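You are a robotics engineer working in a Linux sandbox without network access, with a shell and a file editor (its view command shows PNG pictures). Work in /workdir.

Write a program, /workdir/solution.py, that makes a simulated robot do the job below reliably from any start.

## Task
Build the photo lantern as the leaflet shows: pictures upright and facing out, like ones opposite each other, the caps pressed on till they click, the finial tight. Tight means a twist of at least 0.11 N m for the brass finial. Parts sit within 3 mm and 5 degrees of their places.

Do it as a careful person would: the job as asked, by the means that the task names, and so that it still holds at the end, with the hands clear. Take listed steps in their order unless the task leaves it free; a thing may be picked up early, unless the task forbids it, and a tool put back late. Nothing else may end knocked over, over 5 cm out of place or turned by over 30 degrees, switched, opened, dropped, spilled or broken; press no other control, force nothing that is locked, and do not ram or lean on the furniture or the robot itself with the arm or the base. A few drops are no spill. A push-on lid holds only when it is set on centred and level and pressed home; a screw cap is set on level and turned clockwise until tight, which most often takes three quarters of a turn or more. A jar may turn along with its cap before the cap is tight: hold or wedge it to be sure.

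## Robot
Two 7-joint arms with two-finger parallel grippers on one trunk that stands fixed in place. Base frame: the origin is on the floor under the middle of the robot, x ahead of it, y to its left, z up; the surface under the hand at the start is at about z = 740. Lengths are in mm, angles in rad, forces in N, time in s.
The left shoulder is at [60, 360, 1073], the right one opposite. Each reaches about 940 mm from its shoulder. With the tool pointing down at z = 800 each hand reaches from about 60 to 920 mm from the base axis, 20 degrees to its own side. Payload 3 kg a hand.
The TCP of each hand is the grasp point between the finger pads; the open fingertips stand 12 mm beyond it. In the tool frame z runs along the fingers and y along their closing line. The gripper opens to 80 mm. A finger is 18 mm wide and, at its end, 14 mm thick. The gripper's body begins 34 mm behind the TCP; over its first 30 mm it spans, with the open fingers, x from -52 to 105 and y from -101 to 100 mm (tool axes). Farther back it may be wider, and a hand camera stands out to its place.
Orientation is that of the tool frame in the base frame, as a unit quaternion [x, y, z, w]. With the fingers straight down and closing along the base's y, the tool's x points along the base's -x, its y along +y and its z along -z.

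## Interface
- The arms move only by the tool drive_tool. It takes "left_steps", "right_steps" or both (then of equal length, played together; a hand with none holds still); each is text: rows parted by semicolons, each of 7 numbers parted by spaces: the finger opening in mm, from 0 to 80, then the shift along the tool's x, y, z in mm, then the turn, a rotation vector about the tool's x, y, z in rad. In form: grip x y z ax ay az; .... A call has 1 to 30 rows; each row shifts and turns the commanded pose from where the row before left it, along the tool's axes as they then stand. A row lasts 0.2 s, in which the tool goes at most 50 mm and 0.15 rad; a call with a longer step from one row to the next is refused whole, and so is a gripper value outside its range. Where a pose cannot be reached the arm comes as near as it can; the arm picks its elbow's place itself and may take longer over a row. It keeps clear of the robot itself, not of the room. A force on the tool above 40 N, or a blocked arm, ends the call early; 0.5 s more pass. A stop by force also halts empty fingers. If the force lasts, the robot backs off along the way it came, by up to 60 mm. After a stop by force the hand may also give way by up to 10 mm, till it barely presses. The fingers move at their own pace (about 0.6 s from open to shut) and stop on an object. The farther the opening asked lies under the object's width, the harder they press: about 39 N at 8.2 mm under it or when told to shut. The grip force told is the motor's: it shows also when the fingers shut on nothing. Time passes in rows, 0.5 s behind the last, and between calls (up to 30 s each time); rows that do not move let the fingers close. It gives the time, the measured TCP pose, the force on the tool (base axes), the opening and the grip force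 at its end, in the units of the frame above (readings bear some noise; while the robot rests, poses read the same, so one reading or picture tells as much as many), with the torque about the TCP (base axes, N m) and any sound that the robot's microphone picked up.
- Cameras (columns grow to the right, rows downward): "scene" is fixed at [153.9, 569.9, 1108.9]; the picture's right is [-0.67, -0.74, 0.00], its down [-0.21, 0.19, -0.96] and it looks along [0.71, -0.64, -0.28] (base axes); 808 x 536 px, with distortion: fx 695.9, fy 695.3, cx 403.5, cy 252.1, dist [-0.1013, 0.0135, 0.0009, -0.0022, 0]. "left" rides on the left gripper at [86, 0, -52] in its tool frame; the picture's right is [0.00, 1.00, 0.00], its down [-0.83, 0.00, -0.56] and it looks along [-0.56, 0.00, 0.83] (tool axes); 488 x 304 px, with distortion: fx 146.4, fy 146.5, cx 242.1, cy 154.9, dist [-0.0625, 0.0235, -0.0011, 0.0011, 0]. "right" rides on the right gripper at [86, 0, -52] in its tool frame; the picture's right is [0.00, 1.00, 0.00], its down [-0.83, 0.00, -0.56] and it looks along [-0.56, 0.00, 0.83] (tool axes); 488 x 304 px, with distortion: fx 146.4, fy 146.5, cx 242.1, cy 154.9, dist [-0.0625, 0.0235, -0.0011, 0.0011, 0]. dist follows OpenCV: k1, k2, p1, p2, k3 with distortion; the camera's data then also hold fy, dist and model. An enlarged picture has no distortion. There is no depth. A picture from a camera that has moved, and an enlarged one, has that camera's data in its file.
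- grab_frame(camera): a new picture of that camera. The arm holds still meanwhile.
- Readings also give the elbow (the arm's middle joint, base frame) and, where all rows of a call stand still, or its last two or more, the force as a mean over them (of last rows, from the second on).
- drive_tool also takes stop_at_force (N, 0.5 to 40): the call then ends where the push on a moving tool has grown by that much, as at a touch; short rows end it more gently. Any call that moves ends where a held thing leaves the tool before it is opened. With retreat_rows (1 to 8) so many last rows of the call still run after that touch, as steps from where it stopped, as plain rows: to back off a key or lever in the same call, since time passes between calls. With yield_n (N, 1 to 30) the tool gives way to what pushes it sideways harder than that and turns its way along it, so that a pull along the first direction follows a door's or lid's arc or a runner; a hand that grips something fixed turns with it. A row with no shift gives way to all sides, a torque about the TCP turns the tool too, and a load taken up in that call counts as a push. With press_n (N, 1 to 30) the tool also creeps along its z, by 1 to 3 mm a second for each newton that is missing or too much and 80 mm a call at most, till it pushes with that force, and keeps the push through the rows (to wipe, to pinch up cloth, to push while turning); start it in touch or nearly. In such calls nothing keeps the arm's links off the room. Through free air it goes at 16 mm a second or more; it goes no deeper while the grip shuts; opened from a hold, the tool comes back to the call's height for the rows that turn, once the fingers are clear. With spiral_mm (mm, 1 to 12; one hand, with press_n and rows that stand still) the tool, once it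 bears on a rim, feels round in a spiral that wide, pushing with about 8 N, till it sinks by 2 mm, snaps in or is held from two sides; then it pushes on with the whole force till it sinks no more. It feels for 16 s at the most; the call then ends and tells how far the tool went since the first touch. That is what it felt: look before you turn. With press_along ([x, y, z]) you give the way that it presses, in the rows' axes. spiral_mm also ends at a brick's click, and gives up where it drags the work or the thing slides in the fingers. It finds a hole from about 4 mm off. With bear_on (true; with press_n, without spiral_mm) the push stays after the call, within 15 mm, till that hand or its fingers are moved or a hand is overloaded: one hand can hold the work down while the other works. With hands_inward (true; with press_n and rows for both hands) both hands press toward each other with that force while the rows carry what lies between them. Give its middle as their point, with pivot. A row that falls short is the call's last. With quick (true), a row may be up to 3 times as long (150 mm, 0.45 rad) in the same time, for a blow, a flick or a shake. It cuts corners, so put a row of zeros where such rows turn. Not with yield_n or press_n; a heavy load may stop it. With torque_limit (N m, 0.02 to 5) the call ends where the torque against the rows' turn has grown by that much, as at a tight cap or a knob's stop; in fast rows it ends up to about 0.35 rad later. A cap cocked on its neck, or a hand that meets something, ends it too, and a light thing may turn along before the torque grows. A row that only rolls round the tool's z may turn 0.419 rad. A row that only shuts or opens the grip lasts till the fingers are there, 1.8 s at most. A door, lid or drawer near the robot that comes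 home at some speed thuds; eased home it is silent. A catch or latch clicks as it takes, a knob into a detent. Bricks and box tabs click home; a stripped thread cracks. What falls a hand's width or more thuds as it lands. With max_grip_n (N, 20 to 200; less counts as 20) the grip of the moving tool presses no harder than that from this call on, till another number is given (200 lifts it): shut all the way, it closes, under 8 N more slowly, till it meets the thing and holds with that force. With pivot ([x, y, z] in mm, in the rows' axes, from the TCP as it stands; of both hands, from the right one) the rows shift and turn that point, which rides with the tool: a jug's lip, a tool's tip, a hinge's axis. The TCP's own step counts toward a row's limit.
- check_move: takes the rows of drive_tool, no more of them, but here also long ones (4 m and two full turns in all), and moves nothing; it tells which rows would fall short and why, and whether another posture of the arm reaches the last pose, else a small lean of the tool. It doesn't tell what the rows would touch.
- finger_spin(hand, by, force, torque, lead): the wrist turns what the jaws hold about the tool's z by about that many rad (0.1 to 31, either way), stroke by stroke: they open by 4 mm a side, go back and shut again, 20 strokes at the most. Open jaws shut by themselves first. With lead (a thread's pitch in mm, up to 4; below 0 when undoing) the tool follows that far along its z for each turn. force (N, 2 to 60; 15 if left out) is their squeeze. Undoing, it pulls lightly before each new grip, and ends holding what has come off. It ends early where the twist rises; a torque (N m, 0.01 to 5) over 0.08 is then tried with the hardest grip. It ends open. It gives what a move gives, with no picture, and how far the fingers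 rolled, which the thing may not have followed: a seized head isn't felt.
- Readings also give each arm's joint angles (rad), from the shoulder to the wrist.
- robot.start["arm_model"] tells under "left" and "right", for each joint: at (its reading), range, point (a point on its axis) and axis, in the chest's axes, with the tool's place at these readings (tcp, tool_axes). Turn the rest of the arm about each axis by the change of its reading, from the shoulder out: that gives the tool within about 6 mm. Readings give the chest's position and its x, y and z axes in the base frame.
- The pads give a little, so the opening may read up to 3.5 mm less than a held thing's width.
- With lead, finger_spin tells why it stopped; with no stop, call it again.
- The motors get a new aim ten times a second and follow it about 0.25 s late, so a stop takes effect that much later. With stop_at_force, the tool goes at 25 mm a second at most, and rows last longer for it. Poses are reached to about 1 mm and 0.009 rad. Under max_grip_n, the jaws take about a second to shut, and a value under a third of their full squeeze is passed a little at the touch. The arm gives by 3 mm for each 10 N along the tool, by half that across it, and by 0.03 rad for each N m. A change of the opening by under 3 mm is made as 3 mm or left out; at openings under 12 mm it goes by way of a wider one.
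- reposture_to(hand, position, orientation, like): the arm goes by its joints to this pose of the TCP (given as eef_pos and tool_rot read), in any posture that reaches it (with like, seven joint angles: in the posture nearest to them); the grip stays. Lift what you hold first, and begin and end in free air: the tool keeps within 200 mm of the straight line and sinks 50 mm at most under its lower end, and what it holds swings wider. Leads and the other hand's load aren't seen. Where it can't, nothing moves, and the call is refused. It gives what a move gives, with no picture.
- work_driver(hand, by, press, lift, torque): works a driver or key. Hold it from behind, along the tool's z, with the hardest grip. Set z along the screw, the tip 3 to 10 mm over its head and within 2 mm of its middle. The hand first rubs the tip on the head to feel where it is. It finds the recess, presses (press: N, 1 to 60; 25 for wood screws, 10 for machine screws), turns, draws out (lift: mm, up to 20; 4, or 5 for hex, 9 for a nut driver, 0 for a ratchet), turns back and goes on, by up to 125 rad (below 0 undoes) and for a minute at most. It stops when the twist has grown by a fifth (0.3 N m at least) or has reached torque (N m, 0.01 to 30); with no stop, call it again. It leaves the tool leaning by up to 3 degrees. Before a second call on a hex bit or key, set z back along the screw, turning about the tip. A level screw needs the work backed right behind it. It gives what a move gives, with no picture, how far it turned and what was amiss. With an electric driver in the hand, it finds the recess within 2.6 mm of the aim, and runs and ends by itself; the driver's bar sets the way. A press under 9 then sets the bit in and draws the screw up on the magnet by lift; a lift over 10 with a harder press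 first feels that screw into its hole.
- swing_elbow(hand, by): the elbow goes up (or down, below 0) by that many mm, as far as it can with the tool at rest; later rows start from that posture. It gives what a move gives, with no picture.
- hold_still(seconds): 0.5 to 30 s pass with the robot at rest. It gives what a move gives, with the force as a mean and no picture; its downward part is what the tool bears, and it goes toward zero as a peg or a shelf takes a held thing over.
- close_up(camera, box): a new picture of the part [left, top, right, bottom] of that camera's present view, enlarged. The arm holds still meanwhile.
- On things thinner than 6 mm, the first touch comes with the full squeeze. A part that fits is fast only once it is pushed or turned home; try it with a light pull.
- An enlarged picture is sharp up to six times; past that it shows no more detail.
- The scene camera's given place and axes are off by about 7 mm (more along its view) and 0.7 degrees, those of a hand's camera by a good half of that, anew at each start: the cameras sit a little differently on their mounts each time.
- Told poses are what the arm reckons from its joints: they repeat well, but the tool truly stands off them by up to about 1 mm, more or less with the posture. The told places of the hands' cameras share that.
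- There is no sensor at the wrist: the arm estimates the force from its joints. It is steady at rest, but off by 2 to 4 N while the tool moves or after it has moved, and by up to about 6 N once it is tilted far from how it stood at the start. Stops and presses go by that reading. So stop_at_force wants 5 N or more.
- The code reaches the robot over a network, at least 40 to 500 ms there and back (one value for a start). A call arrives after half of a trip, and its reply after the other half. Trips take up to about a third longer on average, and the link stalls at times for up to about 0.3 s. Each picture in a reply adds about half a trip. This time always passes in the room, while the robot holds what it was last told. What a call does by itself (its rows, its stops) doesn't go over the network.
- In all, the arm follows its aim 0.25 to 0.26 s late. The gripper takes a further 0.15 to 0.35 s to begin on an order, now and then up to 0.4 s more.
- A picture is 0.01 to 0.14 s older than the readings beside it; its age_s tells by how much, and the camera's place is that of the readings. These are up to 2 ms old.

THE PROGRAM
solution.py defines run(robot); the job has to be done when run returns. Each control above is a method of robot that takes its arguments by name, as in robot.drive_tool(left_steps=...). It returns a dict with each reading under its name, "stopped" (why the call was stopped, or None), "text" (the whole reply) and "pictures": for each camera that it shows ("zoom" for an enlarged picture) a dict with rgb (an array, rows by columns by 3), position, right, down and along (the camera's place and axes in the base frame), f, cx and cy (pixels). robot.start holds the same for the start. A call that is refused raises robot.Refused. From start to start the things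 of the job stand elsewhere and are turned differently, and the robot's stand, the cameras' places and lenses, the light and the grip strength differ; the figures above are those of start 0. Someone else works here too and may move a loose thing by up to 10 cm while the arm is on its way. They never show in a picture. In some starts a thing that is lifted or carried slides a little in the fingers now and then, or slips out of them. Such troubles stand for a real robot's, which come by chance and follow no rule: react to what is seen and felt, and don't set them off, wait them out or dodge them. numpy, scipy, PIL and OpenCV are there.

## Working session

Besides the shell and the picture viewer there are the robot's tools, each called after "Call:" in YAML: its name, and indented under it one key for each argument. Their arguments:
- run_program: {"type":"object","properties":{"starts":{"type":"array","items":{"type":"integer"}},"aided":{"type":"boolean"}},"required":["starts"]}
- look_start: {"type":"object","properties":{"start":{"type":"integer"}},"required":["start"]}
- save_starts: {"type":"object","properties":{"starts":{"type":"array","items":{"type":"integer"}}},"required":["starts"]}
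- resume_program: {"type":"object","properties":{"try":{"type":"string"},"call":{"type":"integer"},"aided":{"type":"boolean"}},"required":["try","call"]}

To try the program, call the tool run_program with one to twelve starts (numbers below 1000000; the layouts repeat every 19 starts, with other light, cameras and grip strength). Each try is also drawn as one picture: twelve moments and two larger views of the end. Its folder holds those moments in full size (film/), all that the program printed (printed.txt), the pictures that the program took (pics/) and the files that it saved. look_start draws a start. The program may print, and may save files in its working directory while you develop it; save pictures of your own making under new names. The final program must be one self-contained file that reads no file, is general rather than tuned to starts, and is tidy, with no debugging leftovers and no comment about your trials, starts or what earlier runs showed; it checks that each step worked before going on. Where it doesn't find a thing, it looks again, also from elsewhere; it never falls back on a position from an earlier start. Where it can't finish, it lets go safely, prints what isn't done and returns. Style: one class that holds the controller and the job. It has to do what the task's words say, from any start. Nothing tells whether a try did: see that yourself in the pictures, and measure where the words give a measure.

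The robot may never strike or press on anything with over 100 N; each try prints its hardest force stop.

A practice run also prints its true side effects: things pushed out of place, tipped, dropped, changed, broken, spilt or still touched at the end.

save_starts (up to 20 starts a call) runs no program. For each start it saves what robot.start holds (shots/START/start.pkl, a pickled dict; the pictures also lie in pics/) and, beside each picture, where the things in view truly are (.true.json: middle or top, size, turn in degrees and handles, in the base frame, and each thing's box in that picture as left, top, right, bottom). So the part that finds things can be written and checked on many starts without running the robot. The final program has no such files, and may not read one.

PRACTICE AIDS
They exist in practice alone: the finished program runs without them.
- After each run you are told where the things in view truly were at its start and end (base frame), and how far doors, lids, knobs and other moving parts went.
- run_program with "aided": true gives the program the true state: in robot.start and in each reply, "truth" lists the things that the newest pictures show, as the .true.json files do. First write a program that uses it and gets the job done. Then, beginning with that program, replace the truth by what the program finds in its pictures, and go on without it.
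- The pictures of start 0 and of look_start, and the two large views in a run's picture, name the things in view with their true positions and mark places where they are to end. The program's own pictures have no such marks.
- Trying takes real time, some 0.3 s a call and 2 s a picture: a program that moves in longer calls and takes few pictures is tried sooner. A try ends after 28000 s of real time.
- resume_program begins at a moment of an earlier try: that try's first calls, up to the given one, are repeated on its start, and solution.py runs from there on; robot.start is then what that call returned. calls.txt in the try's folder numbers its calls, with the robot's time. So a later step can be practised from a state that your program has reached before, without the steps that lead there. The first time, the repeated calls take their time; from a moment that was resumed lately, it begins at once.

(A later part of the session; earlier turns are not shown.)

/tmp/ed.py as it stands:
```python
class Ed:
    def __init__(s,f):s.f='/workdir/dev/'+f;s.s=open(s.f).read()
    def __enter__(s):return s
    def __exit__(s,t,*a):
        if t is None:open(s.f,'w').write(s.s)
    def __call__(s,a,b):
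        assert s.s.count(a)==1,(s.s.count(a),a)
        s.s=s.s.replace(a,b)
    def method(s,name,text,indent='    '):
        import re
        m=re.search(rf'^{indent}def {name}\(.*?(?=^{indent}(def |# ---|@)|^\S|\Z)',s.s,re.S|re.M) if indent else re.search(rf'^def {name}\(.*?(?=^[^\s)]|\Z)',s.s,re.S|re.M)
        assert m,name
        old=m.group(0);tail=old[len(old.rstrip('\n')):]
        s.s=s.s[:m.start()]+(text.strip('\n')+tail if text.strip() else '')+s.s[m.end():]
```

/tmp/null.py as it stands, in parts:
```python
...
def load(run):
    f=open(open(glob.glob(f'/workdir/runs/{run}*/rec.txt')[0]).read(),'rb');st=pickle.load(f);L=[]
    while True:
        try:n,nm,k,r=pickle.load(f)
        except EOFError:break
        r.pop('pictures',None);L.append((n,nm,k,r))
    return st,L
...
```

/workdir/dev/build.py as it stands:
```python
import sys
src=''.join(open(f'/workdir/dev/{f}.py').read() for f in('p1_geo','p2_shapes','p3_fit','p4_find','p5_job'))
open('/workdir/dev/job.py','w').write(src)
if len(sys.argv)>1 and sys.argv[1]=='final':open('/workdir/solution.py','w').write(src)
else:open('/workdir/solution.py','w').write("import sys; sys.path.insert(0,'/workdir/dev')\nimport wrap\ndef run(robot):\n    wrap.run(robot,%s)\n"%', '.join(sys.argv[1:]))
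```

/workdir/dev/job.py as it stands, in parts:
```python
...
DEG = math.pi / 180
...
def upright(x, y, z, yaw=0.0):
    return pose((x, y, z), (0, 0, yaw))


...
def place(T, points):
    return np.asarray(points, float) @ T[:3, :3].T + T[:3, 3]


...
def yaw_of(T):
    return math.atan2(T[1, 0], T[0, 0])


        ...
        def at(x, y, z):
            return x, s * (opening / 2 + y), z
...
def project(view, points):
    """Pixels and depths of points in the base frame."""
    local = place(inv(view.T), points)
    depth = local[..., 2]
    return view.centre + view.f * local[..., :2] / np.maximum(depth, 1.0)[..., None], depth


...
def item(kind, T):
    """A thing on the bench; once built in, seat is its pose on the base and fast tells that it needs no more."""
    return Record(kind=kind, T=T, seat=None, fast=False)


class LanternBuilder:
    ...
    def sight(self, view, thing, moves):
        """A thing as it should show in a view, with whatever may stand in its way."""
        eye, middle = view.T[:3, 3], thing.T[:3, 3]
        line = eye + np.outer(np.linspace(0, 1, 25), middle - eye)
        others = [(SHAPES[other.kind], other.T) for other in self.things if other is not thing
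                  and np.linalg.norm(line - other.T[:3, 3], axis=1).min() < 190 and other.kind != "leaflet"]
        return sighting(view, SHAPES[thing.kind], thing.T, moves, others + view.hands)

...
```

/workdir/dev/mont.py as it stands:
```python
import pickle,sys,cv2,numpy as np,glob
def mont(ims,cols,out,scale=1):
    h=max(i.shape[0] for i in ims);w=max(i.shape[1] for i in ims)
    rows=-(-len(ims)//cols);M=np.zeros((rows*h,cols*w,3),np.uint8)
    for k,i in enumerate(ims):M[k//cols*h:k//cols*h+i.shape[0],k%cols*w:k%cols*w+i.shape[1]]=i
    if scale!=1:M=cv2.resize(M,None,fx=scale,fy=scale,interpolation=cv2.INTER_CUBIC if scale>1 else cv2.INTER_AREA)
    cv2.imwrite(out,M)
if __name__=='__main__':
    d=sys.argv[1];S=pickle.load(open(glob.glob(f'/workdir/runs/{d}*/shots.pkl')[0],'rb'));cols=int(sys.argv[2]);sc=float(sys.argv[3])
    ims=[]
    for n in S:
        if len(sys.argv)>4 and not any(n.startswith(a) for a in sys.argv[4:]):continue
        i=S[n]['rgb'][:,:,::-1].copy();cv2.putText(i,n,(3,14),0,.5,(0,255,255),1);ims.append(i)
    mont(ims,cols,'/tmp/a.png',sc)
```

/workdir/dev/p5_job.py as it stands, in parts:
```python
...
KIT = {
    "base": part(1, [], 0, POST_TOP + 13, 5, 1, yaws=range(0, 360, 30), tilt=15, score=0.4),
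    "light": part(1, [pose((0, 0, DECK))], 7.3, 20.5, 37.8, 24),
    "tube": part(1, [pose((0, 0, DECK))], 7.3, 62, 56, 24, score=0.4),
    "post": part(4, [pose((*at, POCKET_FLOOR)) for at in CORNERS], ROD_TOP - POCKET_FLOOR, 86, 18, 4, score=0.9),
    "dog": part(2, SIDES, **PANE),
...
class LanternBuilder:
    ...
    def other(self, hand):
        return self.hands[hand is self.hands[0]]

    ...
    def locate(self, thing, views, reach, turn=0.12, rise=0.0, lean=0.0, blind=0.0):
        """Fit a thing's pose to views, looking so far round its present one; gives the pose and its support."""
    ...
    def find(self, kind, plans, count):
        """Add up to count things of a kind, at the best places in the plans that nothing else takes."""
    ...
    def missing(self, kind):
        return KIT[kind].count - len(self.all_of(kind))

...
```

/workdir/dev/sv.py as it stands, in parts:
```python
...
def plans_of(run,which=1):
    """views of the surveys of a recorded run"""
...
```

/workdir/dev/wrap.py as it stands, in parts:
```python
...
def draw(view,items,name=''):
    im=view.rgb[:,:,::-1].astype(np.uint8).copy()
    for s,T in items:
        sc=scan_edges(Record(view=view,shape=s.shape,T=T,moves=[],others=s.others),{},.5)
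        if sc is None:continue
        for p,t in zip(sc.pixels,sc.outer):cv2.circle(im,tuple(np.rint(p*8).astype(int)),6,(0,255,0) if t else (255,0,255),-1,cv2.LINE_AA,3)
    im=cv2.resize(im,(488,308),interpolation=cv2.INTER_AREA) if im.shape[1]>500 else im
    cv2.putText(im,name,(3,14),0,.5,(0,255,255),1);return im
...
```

```bash
cd /workdir; python3 - <<'E'
import json,glob,re,numpy as np
Y={}
for s in range(19):
    for f in glob.glob(f'shots/{s}/pics/*.true.json'):
        d=json.load(open(f))
        for t in (d if isinstance(d,list) else d.get('things',d)):
            if 'post' in t['name']:Y.setdefault(s,set()).add((t['centre'][0],t['centre'][1],(t['yaw']+45)%90-45))
for r in sorted(glob.glob('runs/02[35]*')):
    s=int(r.split('start')[1])%19
    L=[l for l in open(r+'/log.txt') if l.startswith('STOCK')]
    if not L:continue
    P=np.array([[float(x) for x in m] for m in re.findall(r'post\((\d+),(-?\d+),\d+,(-?\d+)',L[0])])
    k=np.polyfit(P[:,1],P[:,0],1)[0]
    print(r,s,'row',round(-np.degrees(np.arctan(k)),1),P[:,2],Y[s])
E
```

```text
runs/023_start0 0 row 2.8 [-0.  5.  4.  2.] {(871.0, -148.0, 3.0), (868.0, -92.0, 3.0), (876.0, -260.0, 3.0), (873.0, -204.0, 3.0)}
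runs/023_start1 1 row 9.8 [11.  5. 12. 10.] {(866.0, -60.0, 10.0), (857.0, -4.0, 10.0), (884.0, -170.0, 10.0), (875.0, -115.0, 10.0)}
runs/023_start15 15 row -7.2 [-12.  -2.  -9.  -7.] {(851.0, -210.0, -9.0), (842.0, -266.0, -9.0), (834.0, -321.0, -9.0), (859.0, -155.0, -9.0)}
runs/023_start5 5 row -0.6 [-5. -2.  2.  0.] {(877.0, -114.0, -1.0), (876.0, -170.0, -1.0), (876.0, -226.0, -1.0), (875.0, -282.0, -1.0)}
runs/025_start101 6 row 6.6 [5. 3. 9. 7.] {(827.0, -78.0, 6.0), (839.0, -190.0, 6.0), (833.0, -134.0, 6.0), (845.0, -245.0, 6.0)}
runs/025_start102 7 row -3.1 [-2.  0. -4. -6.] {(843.0, -149.0, -3.0), (835.0, -317.0, -3.0), (840.0, -205.0, -3.0), (838.0, -261.0, -3.0)}
runs/025_start103 8 row -2.6 [ 1. -4. -5. -3.] {(905.0, -172.0, -3.0), (908.0, -116.0, -3.0), (899.0, -284.0, -3.0), (902.0, -228.0, -3.0)}
runs/025_start104 9 row -0.3 [ 2. -3. -1.  1.] {(860.0, -280.0, 0.0), (860.0, -112.0, 0.0), (860.0, -168.0, 0.0), (860.0, -224.0, 0.0)}
runs/025_start105 10 row -6.5 [-6. -8. -4. -9.] {(828.0, -304.0, -7.0), (841.0, -192.0, -7.0), (848.0, -137.0, -7.0), (835.0, -248.0, -7.0)}
runs/025_start106 11 row -10.9 [-12. -12.   0. -10.] {(863.0, -152.0, -11.0), (853.0, -207.0, -11.0), (832.0, -317.0, -11.0), (842.0, -262.0, -11.0)}
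runs/025_start107 12 row -3.1 [-1. -3. -3. -2.] {(836.0, -206.0, -3.0), (838.0, -151.0, -3.0), (833.0, -262.0, -3.0), (830.0, -318.0, -3.0)}
runs/025_start108 13 row -1.0 [-0.  4.  0. -2.] {(848.0, -202.0, 1.0), (846.0, -90.0, 1.0), (847.0, -146.0, 1.0), (848.0, -258.0, 1.0)}
runs/025_start109 14 row 3.0 [ 2.  8. 10.  3.] {(866.0, -10.0, 7.0), (886.0, -177.0, 7.0), (879.0, -121.0, 7.0), (873.0, -65.0, 7.0)}
runs/025_start110 15 row -9.3 [-10. -12.  -1.  -8.] {(851.0, -210.0, -9.0), (842.0, -266.0, -9.0), (834.0, -321.0, -9.0), (859.0, -155.0, -9.0)}
runs/025_start111 16 row -13.7 [ -6. -16. -11.  -7.] {(859.0, -238.0, -13.0), (846.0, -292.0, -13.0), (872.0, -183.0, -13.0), (884.0, -129.0, -13.0)}
runs/025_start112 17 row 2.5 [ 1.  1.  2. -2.] {(841.0, -227.0, 2.0), (839.0, -171.0, 2.0), (844.0, -339.0, 2.0), (842.0, -283.0, 2.0)}
```

```bash
cd /workdir/dev; cat > /tmp/e1.py <<'E'
import sys;sys.path.insert(0,'/tmp')
from ed import Ed
with Ed('p5_job.py') as e:
    e("""                thing.T, support = self.locate(thing, views, 8, 0.8 if kind == "post" else 0.12)
""","""                fits = [self.locate(thing, views, 8, turn) for turn in ((0.2, 0.8) if kind == "post" else (0.12,))]
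                thing.T, support = fits[-1] if fits[-1][1] > fits[0][1] + 0.12 else fits[0]
""")
    e("""            elif other.kind in KIT and (np.abs(at[:2]) < size + 6).all():""",
      """            elif other.kind in KIT and (np.abs(at[:2]) < size * (2 if other.kind == thing.kind else 1) + 6).all():""")
E
python3 /tmp/e1.py; python3 build.py; cat > /tmp/t1.py <<'E'
import sys;sys.path.insert(0,'/workdir/dev')
from sv import *
for run in ['025_start108','025_start109','025_start104','025_start101','025_start106','025_start111']:
    b,plans=plans_of(run)
    b.things=[t for t in b.things if t.kind not in('post','cap','finial','board')]
    b.find('post',plans,4)
    print([(t.T[:2,3].round(),round(yaw_of(t.T)/DEG),round(t.merit,2)) for t in b.things if t.kind in('post',)])
E
python3 /tmp/t1.py
```

```text
[(array([ 848., -202.]), 0, 2.2), (array([ 846., -145.]), 4, 2.17), (array([ 849., -258.]), 0, 2.16), (array([845., -89.]), 1, 2.07)]
[(array([ 886., -178.]), 1, 2.16), (array([872., -66.]), 8, 2.12), (array([ 879., -122.]), 7, 2.09), (array([863.,  -5.]), -38, 1.47)]
[(array([ 860., -169.]), 2, 2.25), (array([ 860., -225.]), -3, 2.22), (array([ 859., -281.]), -1, 2.22), (array([ 860., -113.]), 1, 2.18)]
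[(array([ 845., -246.]), 5, 2.18), (array([ 839., -190.]), 3, 2.17), (array([ 832., -134.]), 9, 2.15), (array([826., -79.]), 7, 1.93)]
[(array([ 843., -263.]), -11, 2.2), (array([ 853., -208.]), -7, 2.2), (array([ 832., -318.]), -12, 2.19), (array([ 864., -153.]), -9, 2.08)]
[(array([ 859., -237.]), -8, 2.15), (array([ 844., -291.]), -13, 2.12), (array([ 872., -182.]), -11, 1.94), (array([ 884., -128.]), -7, 1.9)]
```

```bash
cd /workdir/dev; cat > /tmp/t1.py <<'E'
import sys;sys.path.insert(0,'/workdir/dev')
from sv import *
from mont import mont
b,plans=plans_of('025_start109')
b.things=[t for t in b.things if t.kind not in('post','cap','finial','board')]
views=[v for p in plans for v in p.views]
ims=[]
for at,yaw,turn in [((860,-8),0,.2),((860,-8),0,.8),((866,-10),7,.05)]:
    th=item('post',upright(*at,752,yaw*DEG))
    T,s=b.locate(th,views,8 if turn>.1 else 2,turn);print(T[:3,3],yaw_of(T)/DEG,s)
    th.T=T
    for v in views:
        px,d=project(v,place(th.T,[(0,0,45)]))
        if (px>0).all() and (px<v.size).all():
            im=draw(v,[(b.sight(v,th,[]),T)])
            x,y=px[0].astype(int);im=cv2.copyMakeBorder(im,100,100,100,100,0)
            ims.append(cv2.resize(im[y+20:y+180,x+20:x+180],(320,320),interpolation=cv2.INTER_CUBIC))
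mont(ims,4,'/tmp/a.png',1)
E
python3 /tmp/t1.py
```

```text
[863.06  -8.43 751.99] -10.166193503008069 0.37623762376237624
[860.59  -8.16 752.04] -48.29457353158714 0.27102803738317754
[865.92 -10.4  752.07] 7.63588126777873 0.8584905660377359
```

View /tmp/a.png

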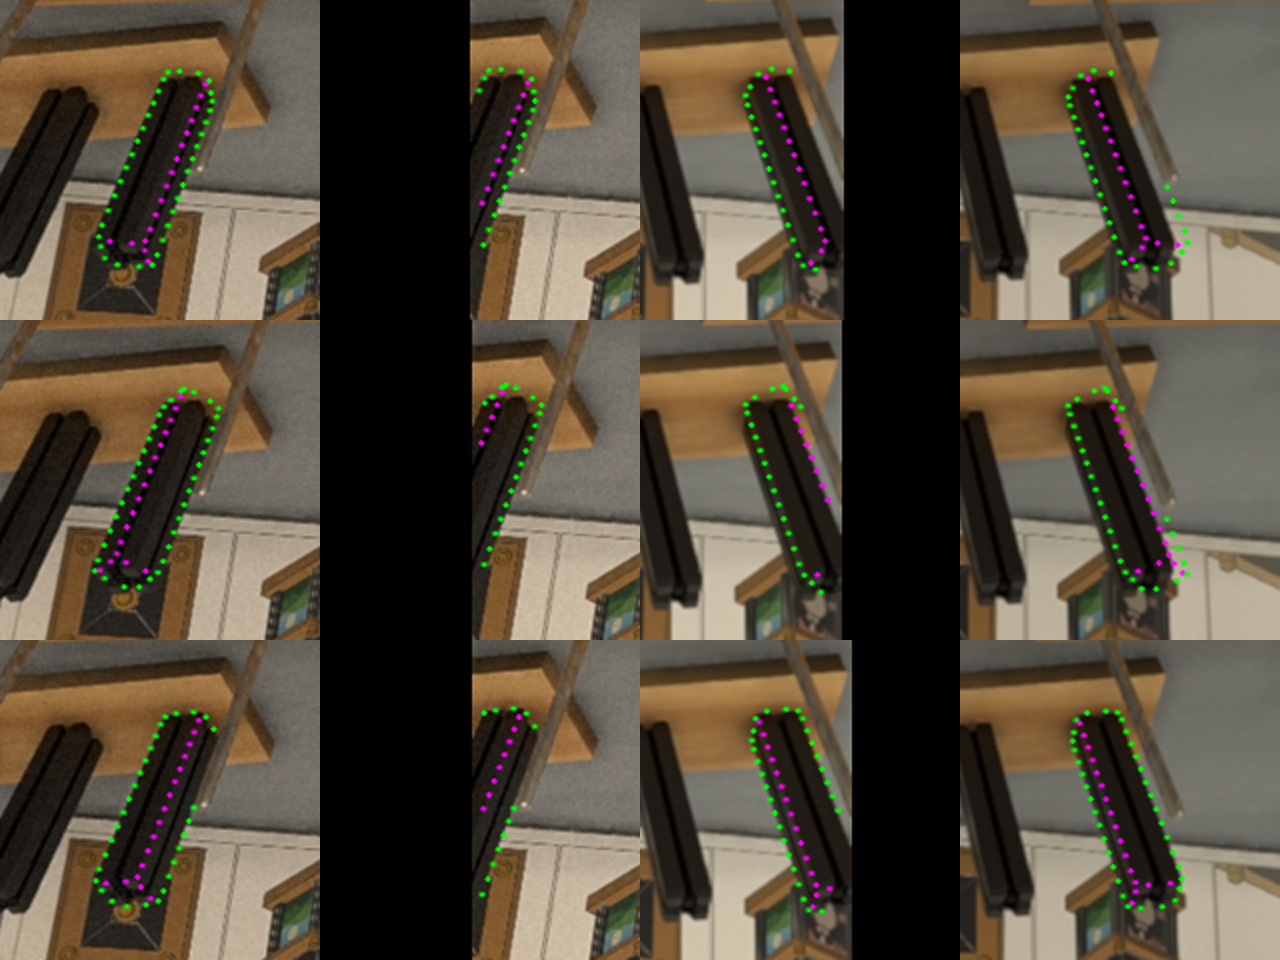

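```bash
cd /workdir/dev; cat > /tmp/e1.py <<'E'
import sys;sys.path.insert(0,'/tmp')
from ed import Ed
with Ed('p5_job.py') as e:
    e("""                fits = [self.locate(thing, views, 8, turn) for turn in ((0.2, 0.8) if kind == "post" else (0.12,))]
                thing.T, support = fits[-1] if fits[-1][1] > fits[0][1] + 0.12 else fits[0]
""","""                thing.T, support = self.pin_down(thing, views)
""")
    e("""    def find(self, kind, plans, count):""","""    def pin_down(self, thing, views):
        \"\"\"The best fit round a rough pose, begun anew from beside it while the support is poor.\"\"\"
        rough, best = thing.T, (thing.T, -1.0)
        for yaw in (0, 30, -30) if thing.kind == "post" else (0,):
            for x, y in ((0, 0), (6, 0), (-6, 0), (0, 6), (0, -6)):
                thing.T = rough @ upright(x, y, 0, yaw * DEG)
                fit = self.locate(thing, views, 8, 0.2)
                if fit[1] > best[1] + 0.08:
                    best = fit
                if best[1] > 0.72 or thing.kind in ("cap", "finial"):
                    return best
        return best

    def find(self, kind, plans, count):""")
E
python3 /tmp/e1.py; python3 build.py; cat > /tmp/t1.py <<'E'
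import sys;sys.path.insert(0,'/workdir/dev')
from sv import *
for run in ['025_start108','025_start109','025_start104','025_start101','025_start106','025_start111']:
    b,plans=plans_of(run)
    b.things=[t for t in b.things if t.kind in('base','leaflet')]
    t0=time.time()
    for kind in ("frame", "roof", "tube", "light", "dog", "hills", "post", "finial", "cap"):b.find(kind,plans,b.missing(kind))
    print(round(time.time()-t0),' '.join(f"{t.kind}({t.T[0,3]:.0f},{t.T[1,3]:.0f},{yaw_of(t.T)/DEG:.0f}|{getattr(t,'merit',0):.2f})" for t in b.things[2:-4]))
E
python3 /tmp/t1.py
```

```text
4 frame(717,-324,27|1.85) roof(718,-104,15|1.81) tube(654,266,0|1.42) light(608,181,-0|1.41) dog(743,301,1|1.75) dog(831,191,2|1.42) hills(746,189,1|1.75) hills(828,303,1|1.66) post(848,-202,-0|2.20) post(846,-145,4|2.17) post(849,-258,0|2.16) post(845,-89,1|2.07) finial(692,-195,-0|0.92)
3 frame(724,-312,28|1.78) roof(777,-164,-7|1.56) tube(607,236,0|1.51) light(647,143,-0|1.37) dog(726,259,-0|1.67) dog(820,147,0|1.42) hills(820,260,-0|1.82) hills(727,147,0|1.65) post(886,-178,1|2.16) post(872,-66,8|2.12) post(879,-122,7|2.09) post(866,-10,8|1.75) finial(600,-173,-0|0.95)
3 frame(714,-314,13|1.80) roof(723,-136,-16|1.65) tube(676,290,-0|1.55) light(699,130,0|1.45) dog(763,341,-4|1.63) dog(844,223,-4|1.53) hills(757,229,-3|1.72) hills(850,335,-6|1.61) post(860,-169,2|2.25) post(860,-225,-3|2.22) post(859,-281,-1|2.22) post(860,-113,1|2.18) finial(599,-101,-0|0.94)
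3 frame(679,-286,-9|1.83) roof(721,-162,6|1.83) tube(671,267,0|1.49) light(679,175,-0|1.42) dog(742,308,1|1.62) dog(829,198,1|1.32) hills(745,196,1|1.73) hills(835,311,-0|1.70) post(845,-246,5|2.18) post(839,-190,3|2.17) post(832,-134,9|2.15) post(826,-79,7|1.93) finial(636,-114,0|0.95)
4 frame(690,-321,27|1.85) roof(723,-132,4|1.82) tube(615,251,-0|1.48) light(676,150,-0|1.36) dog(764,297,-3|1.67) dog(848,181,-2|1.42) hills(852,293,-5|1.65) hills(761,184,-1|1.64) post(843,-263,-11|2.20) post(853,-208,-7|2.20) post(832,-318,-12|2.19) post(864,-153,-9|2.08) finial(606,-97,-0|0.94)
4 frame(669,-270,1|1.71) roof(752,-137,4|1.73) tube(627,291,-0|1.52) light(626,158,-0|1.33) dog(804,310,-29|1.45) dog(830,169,-30|1.23) hills(886,266,-30|1.56) hills(750,213,-30|1.45) post(859,-237,-8|2.15) post(844,-291,-13|2.12) post(872,-182,-11|1.94) post(884,-128,-7|1.90) finial(631,-100,0|0.93)
```

Call:
run_program:
  starts: [1,15,102,104,105,109,110,111,113,114,116,117]

```text
start 1: the program ran to its end; ended at 956 s after 828 calls; force stops 0; side effects: none; picture: runs/026_start1/film.png
truly, at the start (base frame, mm): lantern base middle [719.0, 31.0, 804.0], turned -91.0 degrees; battery tea light middle [605.0, 171.0, 760.0], turned -166.0 degrees; diffuser tube middle [651.0, 264.0, 775.0], turned -147.0 degrees; top frame middle [745.0, -329.0, 752.0], turned -99.0 degrees; lantern roof middle [724.0, -103.0, 766.0], turned -96.0 degrees; corner post middle [857.0, -4.0, 798.0], turned -80.0 degrees; dog picture pane middle [751.0, 344.0, 791.0], turned -88.0 degrees; corner post middle [866.0, -60.0, 798.0], turned -80.0 degrees; hills picture pane middle [755.0, 232.0, 791.0], turned -88.0 degrees; corner post middle [875.0, -115.0, 798.0], turned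 -80.0 degrees; dog picture pane middle [845.0, 236.0, 791.0], turned -88.0 degrees; corner post middle [884.0, -170.0, 798.0], turned -80.0 degrees; hills picture pane middle [841.0, 347.0, 791.0], turned -88.0 degrees; push cap middle [597.0, 77.0, 747.0], turned -161.0 degrees; push cap middle [597.0, 117.0, 747.0], turned 177.0 degrees; push cap middle [596.0, -10.0, 747.0], turned -177.0 degrees
truly, at the end (base frame, mm): lantern base middle [719.0, 31.0, 804.0], turned -91.0 degrees; battery tea light middle [719.0, 32.0, 784.0], turned 164.0 degrees; diffuser tube middle [719.0, 31.0, 799.0], turned -178.0 degrees; top frame middle [718.0, 31.0, 855.0], turned -91.0 degrees; lantern roof middle [690.0, -104.0, 759.0], turned -89.0 degrees; corner post middle [764.0, 76.0, 805.0], turned -91.0 degrees; dog picture pane middle [764.0, 30.0, 807.0], turned 89.0 degrees; corner post middle [674.0, 77.0, 805.0], turned -94.0 degrees; hills picture pane middle [719.0, 77.0, 807.0], turned 179.0 degrees; corner post middle [672.0, -13.0, 805.0], turned -1.0 degrees; dog picture pane middle [674.0, 32.0, 807.0], turned -91.0 degrees; corner post middle [763.0, -14.0, 805.0], turned -1.0 degrees; hills picture pane middle [718.0, -14.0, 807.0], turned -1.0 degrees; push cap middle [674.0, 77.0, 867.0], turned -116.0 degrees; push cap middle [764.0, 76.0, 867.0], turned 159.0 degrees; push cap middle [673.0, -13.0, 867.0], turned -137.0 degrees
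Setback: the roof has slipped out.
Setback: the roof is not in the lantern.
Setback: the roof is not where it was.
Setback: the roof is not where it was.
Setback: the roof is not where it was.
Setback: the roof is not where it was.
Setback: the roof is not where it was.
Not built in: 1 roof, 1 finial.

start 15: the program ran to its end; ended at 1167 s after 820 calls; force stops 0; side effects: none; picture: runs/026_start15/film.png
truly, at the start (base frame, mm): lantern base middle [766.0, 2.0, 804.0], turned -86.0 degrees; battery tea light middle [707.0, 171.0, 760.0], turned -144.0 degrees; diffuser tube middle [682.0, 283.0, 775.0], turned 175.0 degrees; top frame middle [676.0, -261.0, 752.0], turned -112.0 degrees; lantern roof middle [740.0, -128.0, 766.0], turned -90.0 degrees; corner post middle [859.0, -155.0, 798.0], turned -99.0 degrees; dog picture pane middle [810.0, 263.0, 791.0], turned -97.0 degrees; corner post middle [851.0, -210.0, 798.0], turned -99.0 degrees; hills picture pane middle [797.0, 151.0, 791.0], turned -97.0 degrees; corner post middle [842.0, -266.0, 798.0], turned -99.0 degrees; dog picture pane middle [886.0, 141.0, 791.0], turned -97.0 degrees; corner post middle [834.0, -321.0, 798.0], turned -99.0 degrees; hills picture pane middle [900.0, 252.0, 791.0], turned -97.0 degrees; push cap middle [701.0, 107.0, 747.0], turned 145.0 degrees; push cap middle [651.0, 82.0, 747.0], turned 164.0 degrees; push cap middle [656.0, -5.0, 747.0], turned 153.0 degrees
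truly, at the end (base frame, mm): lantern base middle [766.0, 2.0, 804.0], turned -86.0 degrees; battery tea light middle [767.0, 2.0, 784.0], turned -110.0 degrees; diffuser tube middle [766.0, 2.0, 799.0], turned -135.0 degrees; top frame middle [766.0, 2.0, 855.0], turned -87.0 degrees; lantern roof middle [766.0, 2.0, 878.0], turned -85.0 degrees; corner post middle [808.0, 50.0, 805.0], turned -85.0 degrees; dog picture pane middle [812.0, 5.0, 807.0], turned 94.0 degrees; corner post middle [815.0, -40.0, 805.0], turned -87.0 degrees; hills picture pane middle [769.0, -43.0, 807.0], turned 5.0 degrees; corner post middle [718.0, 44.0, 805.0], turned 4.0 degrees; dog picture pane middle [722.0, -1.0, 807.0], turned -86.0 degrees; corner post middle [724.0, -46.0, 805.0], turned -87.0 degrees; hills picture pane middle [764.0, 47.0, 807.0], turned -176.0 degrees; push cap middle [808.0, 50.0, 867.0], turned 115.0 degrees; push cap middle [718.0, 44.0, 867.0], turned -161.0 degrees; push cap middle [814.0, -39.0, 867.0], turned 125.0 degrees
Setback: the base is not where it was.
The lantern is built.

start 102: the program ran to its end; ended at 442 s after 442 calls; force stops 0; side effects: none; picture: runs/026_start102/film.png
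truly, at the start (base frame, mm): lantern base middle [757.0, 31.0, 804.0], turned -109.0 degrees; battery tea light middle [637.0, 172.0, 760.0], turned 172.0 degrees; diffuser tube middle [626.0, 250.0, 775.0], turned -159.0 degrees; top frame middle [676.0, -264.0, 752.0], turned -92.0 degrees; lantern roof middle [734.0, -139.0, 766.0], turned -59.0 degrees; corner post middle [843.0, -149.0, 798.0], turned -93.0 degrees; dog picture pane middle [749.0, 326.0, 791.0], turned -80.0 degrees; corner post middle [840.0, -205.0, 798.0], turned -93.0 degrees; hills picture pane middle [770.0, 216.0, 791.0], turned -80.0 degrees; corner post middle [838.0, -261.0, 798.0], turned -93.0 degrees; dog picture pane middle [858.0, 232.0, 791.0], turned -80.0 degrees; corner post middle [835.0, -317.0, 798.0], turned -93.0 degrees; hills picture pane middle [838.0, 343.0, 791.0], turned -80.0 degrees; push cap middle [643.0, 106.0, 747.0], turned -171.0 degrees; push cap middle [602.0, 57.0, 747.0], turned 172.0 degrees; push cap middle [624.0, -15.0, 747.0], turned -172.0 degrees
truly, at the end (base frame, mm): lantern base middle [757.0, 31.0, 804.0], turned -109.0 degrees; battery tea light middle [758.0, 30.0, 784.0], turned -162.0 degrees; diffuser tube middle [757.0, 30.0, 799.0], turned 166.0 degrees; top frame middle [676.0, -264.0, 752.0], turned -92.0 degrees; lantern roof middle [734.0, -139.0, 766.0], turned -59.0 degrees; corner post middle [814.0, 58.0, 805.0], turned -109.0 degrees; dog picture pane middle [714.0, 46.0, 807.0], turned -109.0 degrees; corner post middle [784.0, -27.0, 805.0], turned -109.0 degrees; hills picture pane middle [769.0, 216.0, 791.0], turned -79.0 degrees; corner post middle [729.0, 87.0, 805.0], turned -109.0 degrees; dog picture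 pane middle [857.0, 233.0, 791.0], turned -79.0 degrees; corner post middle [700.0, 3.0, 805.0], turned -19.0 degrees; hills picture pane middle [836.0, 343.0, 791.0], turned -79.0 degrees; push cap middle [643.0, 106.0, 747.0], turned -171.0 degrees; push cap middle [602.0, 57.0, 747.0], turned 172.0 degrees; push cap middle [624.0, -15.0, 747.0], turned -172.0 degrees
Setback: no grip reaches the dog.
Setback: no grip reaches the dog.
Setback: no grip reaches the dog.
Setback: no grip reaches the dog.
Setback: no grip reaches the dog.
Setback: no grip reaches the dog.
Setback: no grip reaches the dog.
Not built in: 1 dog, 2 hills, 1 frame, 4 cap, 1 roof, 1 finial.

start 104: the program ran to its end; ended at 1218 s after 828 calls; force stops 0; side effects: none; picture: runs/026_start104/film.png
truly, at the start (base frame, mm): lantern base middle [714.0, 14.0, 804.0], turned -75.0 degrees; battery tea light middle [700.0, 131.0, 760.0], turned 168.0 degrees; diffuser tube middle [676.0, 290.0, 775.0], turned 159.0 degrees; top frame middle [714.0, -313.0, 752.0], turned -77.0 degrees; lantern roof middle [723.0, -135.0, 766.0], turned -106.0 degrees; corner post middle [860.0, -112.0, 798.0], turned -90.0 degrees; dog picture pane middle [764.0, 341.0, 791.0], turned -93.0 degrees; corner post middle [860.0, -168.0, 798.0], turned -90.0 degrees; hills picture pane middle [757.0, 229.0, 791.0], turned -93.0 degrees; corner post middle [860.0, -224.0, 798.0], turned -90.0 degrees; dog picture pane middle [847.0, 224.0, 791.0], turned -93.0 degrees; corner post middle [860.0, -280.0, 798.0], turned -90.0 degrees; hills picture pane middle [853.0, 336.0, 791.0], turned -93.0 degrees; push cap middle [599.0, 117.0, 747.0], turned 158.0 degrees; push cap middle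 [594.0, 26.0, 747.0], turned -172.0 degrees; push cap middle [594.0, 80.0, 747.0], turned -168.0 degrees
truly, at the end (base frame, mm): lantern base middle [714.0, 14.0, 804.0], turned -75.0 degrees; battery tea light middle [714.0, 15.0, 784.0], turned -177.0 degrees; diffuser tube middle [715.0, 14.0, 799.0], turned 114.0 degrees; top frame middle [714.0, 14.0, 855.0], turned -75.0 degrees; lantern roof middle [714.0, 14.0, 878.0], turned -74.0 degrees; corner post middle [682.0, -42.0, 805.0], turned -75.0 degrees; dog picture pane middle [758.0, 25.0, 807.0], turned 105.0 degrees; corner post middle [659.0, 45.0, 805.0], turned -75.0 degrees; hills picture pane middle [726.0, -30.0, 807.0], turned 15.0 degrees; corner post middle [769.0, -18.0, 805.0], turned -74.0 degrees; dog picture pane middle [671.0, 2.0, 807.0], turned -75.0 degrees; corner post middle [746.0, 69.0, 805.0], turned -75.0 degrees; hills picture pane middle [703.0, 57.0, 807.0], turned -165.0 degrees; push cap middle [746.0, 69.0, 867.0], turned 160.0 degrees; push cap middle [659.0, 46.0, 867.0], turned 106.0 degrees; push cap middle [769.0, -18.0, 867.0], turned -154.0 degrees
The lantern is built.

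start 105: the program ran to its end; ended at 1087 s after 808 calls; force stops 0; side effects: none; picture: runs/026_start105/film.png
truly, at the start (base frame, mm): lantern base middle [710.0, 24.0, 804.0], turned -75.0 degrees; battery tea light middle [631.0, 158.0, 760.0], turned 150.0 degrees; diffuser tube middle [647.0, 237.0, 775.0], turned 152.0 degrees; top frame middle [664.0, -265.0, 752.0], turned -72.0 degrees; lantern roof middle [707.0, -122.0, 766.0], turned -82.0 degrees; corner post middle [848.0, -137.0, 798.0], turned -97.0 degrees; dog picture pane middle [739.0, 309.0, 791.0], turned -90.0 degrees; corner post middle [841.0, -192.0, 798.0], turned -97.0 degrees; hills picture pane middle [740.0, 197.0, 791.0], turned -90.0 degrees; corner post middle [835.0, -248.0, 798.0], turned -97.0 degrees; dog picture pane middle [830.0, 198.0, 791.0], turned -90.0 degrees; corner post middle [828.0, -304.0, 798.0], turned -97.0 degrees; hills picture pane middle [829.0, 310.0, 791.0], turned -90.0 degrees; push cap middle [588.0, 96.0, 747.0], turned 179.0 degrees; push cap middle [596.0, 63.0, 747.0], turned 163.0 degrees; push cap middle [584.0, -5.0, 747.0], turned -158.0 degrees
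truly, at the end (base frame, mm): lantern base middle [710.0, 24.0, 804.0], turned -75.0 degrees; battery tea light middle [709.0, 24.0, 784.0], turned 135.0 degrees; diffuser tube middle [710.0, 24.0, 799.0], turned 107.0 degrees; top frame middle [710.0, 24.0, 855.0], turned -76.0 degrees; lantern roof middle [709.0, 24.0, 878.0], turned -75.0 degrees; corner post middle [678.0, -31.0, 805.0], turned -76.0 degrees; dog picture pane middle [753.0, 35.0, 807.0], turned 105.0 degrees; corner post middle [764.0, -8.0, 805.0], turned -76.0 degrees; hills picture pane middle [721.0, -20.0, 807.0], turned 15.0 degrees; corner post middle [742.0, 79.0, 805.0], turned -164.0 degrees; dog picture pane middle [667.0, 13.0, 807.0], turned -75.0 degrees; corner post middle [655.0, 57.0, 805.0], turned -76.0 degrees; hills picture pane middle [699.0, 68.0, 807.0], turned -166.0 degrees; push cap middle [655.0, 56.0, 867.0], turned 180.0 degrees; push cap middle [742.0, 79.0, 867.0], turned 161.0 degrees; push cap middle [678.0, -31.0, 867.0], turned -166.0 degrees
The lantern is built.

start 109: the program ran to its end; ended at 1139 s after 760 calls; force stops 0; side effects: none; picture: runs/026_start109/film.png
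truly, at the start (base frame, mm): lantern base middle [737.0, 7.0, 804.0], turned -88.0 degrees; battery tea light middle [648.0, 144.0, 760.0], turned -170.0 degrees; diffuser tube middle [607.0, 237.0, 775.0], turned -166.0 degrees; top frame middle [725.0, -311.0, 752.0], turned -62.0 degrees; lantern roof middle [777.0, -163.0, 766.0], turned -97.0 degrees; corner post middle [866.0, -10.0, 798.0], turned -83.0 degrees; dog picture pane middle [727.0, 260.0, 791.0], turned -90.0 degrees; corner post middle [873.0, -65.0, 798.0], turned -83.0 degrees; hills picture pane middle [728.0, 148.0, 791.0], turned -90.0 degrees; corner post middle [879.0, -121.0, 798.0], turned -83.0 degrees; dog picture pane middle [818.0, 148.0, 791.0], turned -90.0 degrees; corner post middle [886.0, -177.0, 798.0], turned -83.0 degrees; hills picture pane middle [817.0, 260.0, 791.0], turned -90.0 degrees; push cap middle [574.0, -1.0, 747.0], turned 171.0 degrees; push cap middle [629.0, 36.0, 747.0], turned 161.0 degrees; push cap middle [626.0, 82.0, 747.0], turned -151.0 degrees
truly, at the end (base frame, mm): lantern base middle [737.0, 7.0, 804.0], turned -88.0 degrees; battery tea light middle [737.0, 7.0, 784.0], turned 117.0 degrees; diffuser tube middle [738.0, 7.0, 799.0], turned -179.0 degrees; top frame middle [737.0, 7.0, 855.0], turned 2.0 degrees; lantern roof middle [737.0, 7.0, 878.0], turned -86.0 degrees; corner post middle [781.0, 54.0, 805.0], turned -89.0 degrees; dog picture pane middle [781.0, 8.0, 807.0], turned 91.0 degrees; corner post middle [691.0, 51.0, 805.0], turned -88.0 degrees; hills picture pane middle [739.0, -38.0, 807.0], turned 2.0 degrees; corner post middle [783.0, -37.0, 805.0], turned 2.0 degrees; dog picture pane middle [692.0, 5.0, 807.0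], turned -88.0 degrees; corner post middle [693.0, -39.0, 805.0], turned 3.0 degrees; hills picture pane middle [737.0, 52.0, 807.0], turned -179.0 degrees; push cap middle [784.0, -37.0, 867.0], turned 106.0 degrees; push cap middle [691.0, 51.0, 867.0], turned 72.0 degrees; push cap middle [781.0, 53.0, 867.0], turned -179.0 degrees
The lantern is built.

start 110: the program ran to its end; ended at 1010 s after 803 calls; force stops 0; side effects: none; picture: runs/026_start110/film.png
truly, at the start (base frame, mm): lantern base middle [766.0, 2.0, 804.0], turned -86.0 degrees; battery tea light middle [707.0, 170.0, 760.0], turned -144.0 degrees; diffuser tube middle [682.0, 282.0, 775.0], turned 175.0 degrees; top frame middle [676.0, -261.0, 752.0], turned -112.0 degrees; lantern roof middle [740.0, -128.0, 766.0], turned -90.0 degrees; corner post middle [859.0, -155.0, 798.0], turned -99.0 degrees; dog picture pane middle [810.0, 262.0, 791.0], turned -97.0 degrees; corner post middle [851.0, -211.0, 798.0], turned -99.0 degrees; hills picture pane middle [797.0, 151.0, 791.0], turned -97.0 degrees; corner post middle [842.0, -266.0, 798.0], turned -99.0 degrees; dog picture pane middle [887.0, 140.0, 791.0], turned -97.0 degrees; corner post middle [834.0, -321.0, 798.0], turned -99.0 degrees; hills picture pane middle [900.0, 252.0, 791.0], turned -97.0 degrees; push cap middle [701.0, 107.0, 747.0], turned 145.0 degrees; push cap middle [651.0, 82.0, 747.0], turned 164.0 degrees; push cap middle [656.0, -5.0, 747.0], turned 153.0 degrees
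truly, at the end (base frame, mm): lantern base middle [766.0, 2.0, 804.0], turned -85.0 degrees; battery tea light middle [766.0, 2.0, 784.0], turned -95.0 degrees; diffuser tube middle [766.0, 2.0, 799.0], turned -135.0 degrees; top frame middle [766.0, 2.0, 855.0], turned -86.0 degrees; lantern roof middle [765.0, 2.0, 878.0], turned -85.0 degrees; corner post middle [806.0, 50.0, 805.0], turned -85.0 degrees; dog picture pane middle [810.0, 5.0, 807.0], turned 95.0 degrees; corner post middle [814.0, -39.0, 805.0], turned -85.0 degrees; hills picture pane middle [768.0, -43.0, 807.0], turned 5.0 degrees; corner post middle [717.0, 43.0, 805.0], turned 4.0 degrees; dog picture pane middle [720.0, -2.0, 807.0], turned -86.0 degrees; corner post middle [724.0, -47.0, 805.0], turned -85.0 degrees; hills picture pane middle [761.0, 46.0, 807.0], turned -175.0 degrees; push cap middle [807.0, 51.0, 867.0], turned 102.0 degrees; push cap middle [717.0, 43.0, 867.0], turned 154.0 degrees; push cap middle [814.0, -39.0, 867.0], turned 127.0 degrees
Setback: the base is not where it was.
The lantern is built.

start 111: the program ran to its end; ended at 1606 s after 958 calls; force stops 0; side effects: none; picture: runs/026_start111/film.png
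truly, at the start (base frame, mm): lantern base middle [759.0, -2.0, 804.0], turned -94.0 degrees; battery tea light middle [626.0, 158.0, 760.0], turned 173.0 degrees; diffuser tube middle [627.0, 291.0, 775.0], turned -168.0 degrees; top frame middle [671.0, -270.0, 752.0], turned -89.0 degrees; lantern roof middle [754.0, -137.0, 766.0], turned -86.0 degrees; corner post middle [884.0, -128.0, 798.0], turned -103.0 degrees; dog picture pane middle [807.0, 310.0, 791.0], turned -119.0 degrees; corner post middle [872.0, -183.0, 798.0], turned -103.0 degrees; hills picture pane middle [752.0, 213.0, 791.0], turned -119.0 degrees; corner post middle [859.0, -237.0, 798.0], turned -103.0 degrees; dog picture pane middle [830.0, 169.0, 791.0], turned -119.0 degrees; corner post middle [846.0, -292.0, 798.0], turned -103.0 degrees; hills picture pane middle [885.0, 266.0, 791.0], turned -119.0 degrees; push cap middle [661.0, 10.0, 747.0], turned 167.0 degrees; push cap middle [602.0, 44.0, 747.0], turned -175.0 degrees; push cap middle [643.0, 89.0, 747.0], turned 168.0 degrees
truly, at the end (base frame, mm): lantern base middle [759.0, -2.0, 804.0], turned -94.0 degrees; battery tea light middle [759.0, -2.0, 784.0], turned -145.0 degrees; diffuser tube middle [760.0, -3.0, 799.0], turned -127.0 degrees; top frame middle [759.0, -2.0, 855.0], turned -94.0 degrees; lantern roof middle [759.0, -2.0, 878.0], turned -92.0 degrees; corner post middle [807.0, 40.0, 805.0], turned -95.0 degrees; dog picture pane middle [715.0, 2.0, 807.0], turned -94.0 degrees; corner post middle [802.0, -51.0, 805.0], turned -4.0 degrees; hills picture pane middle [756.0, -48.0, 807.0], turned -4.0 degrees; corner post middle [717.0, 46.0, 805.0], turned -4.0 degrees; dog picture pane middle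 [805.0, -5.0, 807.0], turned 86.0 degrees; corner post middle [711.0, -45.0, 805.0], turned -5.0 degrees; hills picture pane middle [763.0, 43.0, 807.0], turned 177.0 degrees; push cap middle [801.0, -50.0, 867.0], turned -107.0 degrees; push cap middle [711.0, -44.0, 867.0], turned -179.0 degrees; push cap middle [717.0, 45.0, 867.0], turned 180.0 degrees
Setback: the post has slipped out.
Setback: the post is not in the lantern.
Setback: the cap is not where it was.
Setback: the roof has slipped out.
Setback: the roof is not in the lantern.
The lantern is built.

start 113: the program ran to its end; ended at 1095 s after 823 calls; force stops 0; side effects: none; picture: runs/026_start113/film.png
truly, at the start (base frame, mm): lantern base middle [731.0, 38.0, 804.0], turned -87.0 degrees; battery tea light middle [635.0, 167.0, 760.0], turned -175.0 degrees; diffuser tube middle [635.0, 256.0, 775.0], turned -168.0 degrees; top frame middle [770.0, -305.0, 752.0], turned -97.0 degrees; lantern roof middle [760.0, -102.0, 766.0], turned -97.0 degrees; corner post middle [882.0, -37.0, 798.0], turned -86.0 degrees; dog picture pane middle [761.0, 327.0, 791.0], turned -103.0 degrees; corner post middle [886.0, -93.0, 798.0], turned -86.0 degrees; hills picture pane middle [735.0, 218.0, 791.0], turned -103.0 degrees; corner post middle [890.0, -148.0, 798.0], turned -86.0 degrees; dog picture pane middle [823.0, 197.0, 791.0], turned -103.0 degrees; corner post middle [894.0, -204.0, 798.0], turned -86.0 degrees; hills picture pane middle [849.0, 306.0, 791.0], turned -103.0 degrees; push cap middle [630.0, 112.0, 747.0], turned 175.0 degrees; push cap middle [636.0, 29.0, 747.0], turned -176.0 degrees; push cap middle [630.0, -113.0, 747.0], turned -168.0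 degrees
truly, at the end (base frame, mm): lantern base middle [731.0, 38.0, 804.0], turned -87.0 degrees; battery tea light middle [731.0, 38.0, 784.0], turned 143.0 degrees; diffuser tube middle [732.0, 38.0, 799.0], turned -179.0 degrees; top frame middle [731.0, 38.0, 855.0], turned -87.0 degrees; lantern roof middle [731.0, 38.0, 878.0], turned -87.0 degrees; corner post middle [684.0, 81.0, 805.0], turned -85.0 degrees; dog picture pane middle [776.0, 40.0, 807.0], turned 93.0 degrees; corner post middle [779.0, -5.0, 805.0], turned 3.0 degrees; hills picture pane middle [735.0, -7.0, 807.0], turned 3.0 degrees; corner post middle [773.0, 86.0, 805.0], turned -87.0 degrees; dog picture pane middle [686.0, 35.0, 807.0], turned -87.0 degrees; corner post middle [689.0, -9.0, 805.0], turned 3.0 degrees; hills picture pane middle [729.0, 84.0, 807.0], turned -176.0 degrees; push cap middle [774.0, 86.0, 867.0], turned 115.0 degrees; push cap middle [684.0, 80.0, 867.0], turned 110.0 degrees; push cap middle [689.0, -9.0, 867.0], turned -115.0 degrees
Setback: the finial is not fast.
The lantern is built.

start 114: the program ran to its end; ended at 1121 s after 790 calls; force stops 0; side effects: none; picture: runs/026_start114/film.png
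truly, at the start (base frame, mm): lantern base middle [760.0, 23.0, 804.0], turned -94.0 degrees; battery tea light middle [678.0, 147.0, 760.0], turned -170.0 degrees; diffuser tube middle [638.0, 288.0, 775.0], turned -160.0 degrees; top frame middle [718.0, -317.0, 752.0], turned -74.0 degrees; lantern roof middle [755.0, -146.0, 766.0], turned -112.0 degrees; corner post middle [868.0, -92.0, 798.0], turned -87.0 degrees; dog picture pane middle [747.0, 311.0, 791.0], turned -89.0 degrees; corner post middle [871.0, -148.0, 798.0], turned -87.0 degrees; hills picture pane middle [749.0, 199.0, 791.0], turned -89.0 degrees; corner post middle [873.0, -204.0, 798.0], turned -87.0 degrees; dog picture pane middle [839.0, 200.0, 791.0], turned -89.0 degrees; corner post middle [876.0, -260.0, 798.0], turned -87.0 degrees; hills picture pane middle [837.0, 312.0, 791.0], turned -89.0 degrees; push cap middle [650.0, 65.0, 747.0], turned 170.0 degrees; push cap middle [603.0, 85.0, 747.0], turned 170.0 degrees; push cap middle [641.0, -40.0, 747.0], turned 147.0 degrees
truly, at the end (base frame, mm): lantern base middle [760.0, 22.0, 804.0], turned -94.0 degrees; battery tea light middle [760.0, 22.0, 784.0], turned 110.0 degrees; diffuser tube middle [761.0, 23.0, 799.0], turned 166.0 degrees; top frame middle [760.0, 22.0, 855.0], turned -95.0 degrees; lantern roof middle [760.0, 22.0, 878.0], turned -94.0 degrees; corner post middle [808.0, 64.0, 805.0], turned -95.0 degrees; dog picture pane middle [805.0, 19.0, 807.0], turned 86.0 degrees; corner post middle [801.0, -26.0, 805.0], turned -4.0 degrees; hills picture pane middle [763.0, 68.0, 807.0], turned 176.0 degrees; corner post middle [712.0, -19.0, 805.0], turned -5.0 degrees; dog picture pane middle [716.0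, 26.0, 807.0], turned -94.0 degrees; corner post middle [719.0, 71.0, 805.0], turned -93.0 degrees; hills picture pane middle [757.0, -22.0, 807.0], turned -4.0 degrees; push cap middle [808.0, 64.0, 867.0], turned -179.0 degrees; push cap middle [718.0, 71.0, 867.0], turned -135.0 degrees; push cap middle [712.0, -19.0, 867.0], turned 137.0 degrees
Setback: the cap is not where it was.
The lantern is built.

start 116: the program ran to its end; ended at 1265 s after 806 calls; force stops 0; side effects: none; picture: runs/026_start116/film.png
truly, at the start (base frame, mm): lantern base middle [714.0, 31.0, 804.0], turned -75.0 degrees; battery tea light middle [615.0, 150.0, 760.0], turned 175.0 degrees; diffuser tube middle [674.0, 252.0, 775.0], turned -149.0 degrees; top frame middle [698.0, -275.0, 752.0], turned -100.0 degrees; lantern roof middle [733.0, -156.0, 766.0], turned -90.0 degrees; corner post middle [834.0, -147.0, 798.0], turned -94.0 degrees; dog picture pane middle [764.0, 304.0, 791.0], turned -84.0 degrees; corner post middle [830.0, -203.0, 798.0], turned -94.0 degrees; hills picture pane middle [775.0, 193.0, 791.0], turned -84.0 degrees; corner post middle [826.0, -259.0, 798.0], turned -94.0 degrees; dog picture pane middle [864.0, 201.0, 791.0], turned -84.0 degrees; corner post middle [822.0, -315.0, 798.0], turned -94.0 degrees; hills picture pane middle [854.0, 313.0, 791.0], turned -84.0 degrees; push cap middle [678.0, 174.0, 747.0], turned -173.0 degrees; push cap middle [676.0, 141.0, 747.0], turned -164.0 degrees; push cap middle [672.0, -73.0, 747.0], turned -175.0 degrees
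truly, at the end (base frame, mm): lantern base middle [714.0, 31.0, 804.0], turned -76.0 degrees; battery tea light middle [714.0, 32.0, 784.0], turned 160.0 degrees; diffuser tube middle [715.0, 31.0, 799.0], turned 165.0 degrees; top frame middle [715.0, 31.0, 855.0], turned -76.0 degrees; lantern roof middle [715.0, 31.0, 878.0], turned -75.0 degrees; corner post middle [770.0, -1.0, 805.0], turned -76.0 degrees; dog picture pane middle [759.0, 42.0, 807.0], turned 105.0 degrees; corner post middle [660.0, 64.0, 805.0], turned 15.0 degrees; hills picture pane middle [725.0, -13.0, 807.0], turned 15.0 degrees; corner post middle [682.0, -24.0, 805.0], turned -76.0 degrees; dog picture pane middle [672.0, 20.0, 807.0], turned -76.0 degrees; corner post middle [747.0, 86.0, 805.0], turned 14.0 degrees; hills picture pane middle [703.0, 75.0, 807.0], turned -165.0 degrees; push cap middle [747.0, 86.0, 867.0], turned 172.0 degrees; push cap middle [660.0, 63.0, 867.0], turned -166.0 degrees; push cap middle [769.0, -1.0, 867.0], turned 125.0 degrees
The lantern is built.

start 117: the program ran to its end; ended at 485 s after 362 calls; force stops 0; side effects: none; picture: runs/026_start117/film.png
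truly, at the start (base frame, mm): lantern base middle [714.0, 22.0, 804.0], turned -103.0 degrees; battery tea light middle [672.0, 150.0, 760.0], turned 176.0 degrees; diffuser tube middle [671.0, 234.0, 775.0], turned -173.0 degrees; top frame middle [689.0, -274.0, 752.0], turned -116.0 degrees; lantern roof middle [737.0, -119.0, 766.0], turned -86.0 degrees; corner post middle [906.0, -63.0, 798.0], turned -108.0 degrees; dog picture pane middle [766.0, 284.0, 791.0], turned -69.0 degrees; corner post middle [888.0, -117.0, 798.0], turned -108.0 degrees; hills picture pane middle [806.0, 179.0, 791.0], turned -69.0 degrees; corner post middle [871.0, -170.0, 798.0], turned -108.0 degrees; dog picture pane middle [890.0, 212.0, 791.0], turned -69.0 degrees; corner post middle [853.0, -223.0, 798.0], turned -108.0 degrees; hills picture pane middle [850.0, 316.0, 791.0], turned -69.0 degrees; push cap middle [601.0, 99.0, 747.0], turned 173.0 degrees; push cap middle [574.0, 38.0, 747.0], turned -175.0 degrees; push cap middle [599.0, -5.0, 747.0], turned 173.0 degrees
truly, at the end (base frame, mm): lantern base middle [714.0, 22.0, 804.0], turned -103.0 degrees; battery tea light middle [715.0, 21.0, 784.0], turned 118.0 degrees; diffuser tube middle [714.0, 22.0, 799.0], turned 129.0 degrees; top frame middle [689.0, -274.0, 752.0], turned -116.0 degrees; lantern roof middle [737.0, -119.0, 766.0], turned -86.0 degrees; corner post middle [906.0, -63.0, 798.0], turned -108.0 degrees; dog picture pane middle [766.0, 284.0, 791.0], turned -69.0 degrees; corner post middle [660.0, -12.0, 805.0], turned -13.0 degrees; hills picture pane middle [806.0, 179.0, 791.0], turned -69.0 degrees; corner post middle [748.0, -32.0, 805.0], turned -13.0 degrees; dog picture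 pane middle [890.0, 212.0, 791.0], turned -69.0 degrees; corner post middle [680.0, 76.0, 805.0], turned -13.0 degrees; hills picture pane middle [850.0, 316.0, 791.0], turned -69.0 degrees; push cap middle [601.0, 99.0, 747.0], turned 173.0 degrees; push cap middle [574.0, 38.0, 747.0], turned -175.0 degrees; push cap middle [599.0, -5.0, 747.0], turned 173.0 degrees
Setback: no grip reaches the post.
Setback: no grip reaches the post.
Setback: no grip reaches the post.
Setback: no grip reaches the post.
Setback: no grip reaches the post.
Setback: no grip reaches the post.
Setback: no grip reaches the post.
Not built in: 1 post, 2 dog, 2 hills, 1 frame, 4 cap, 1 roof, 1 finial.
```

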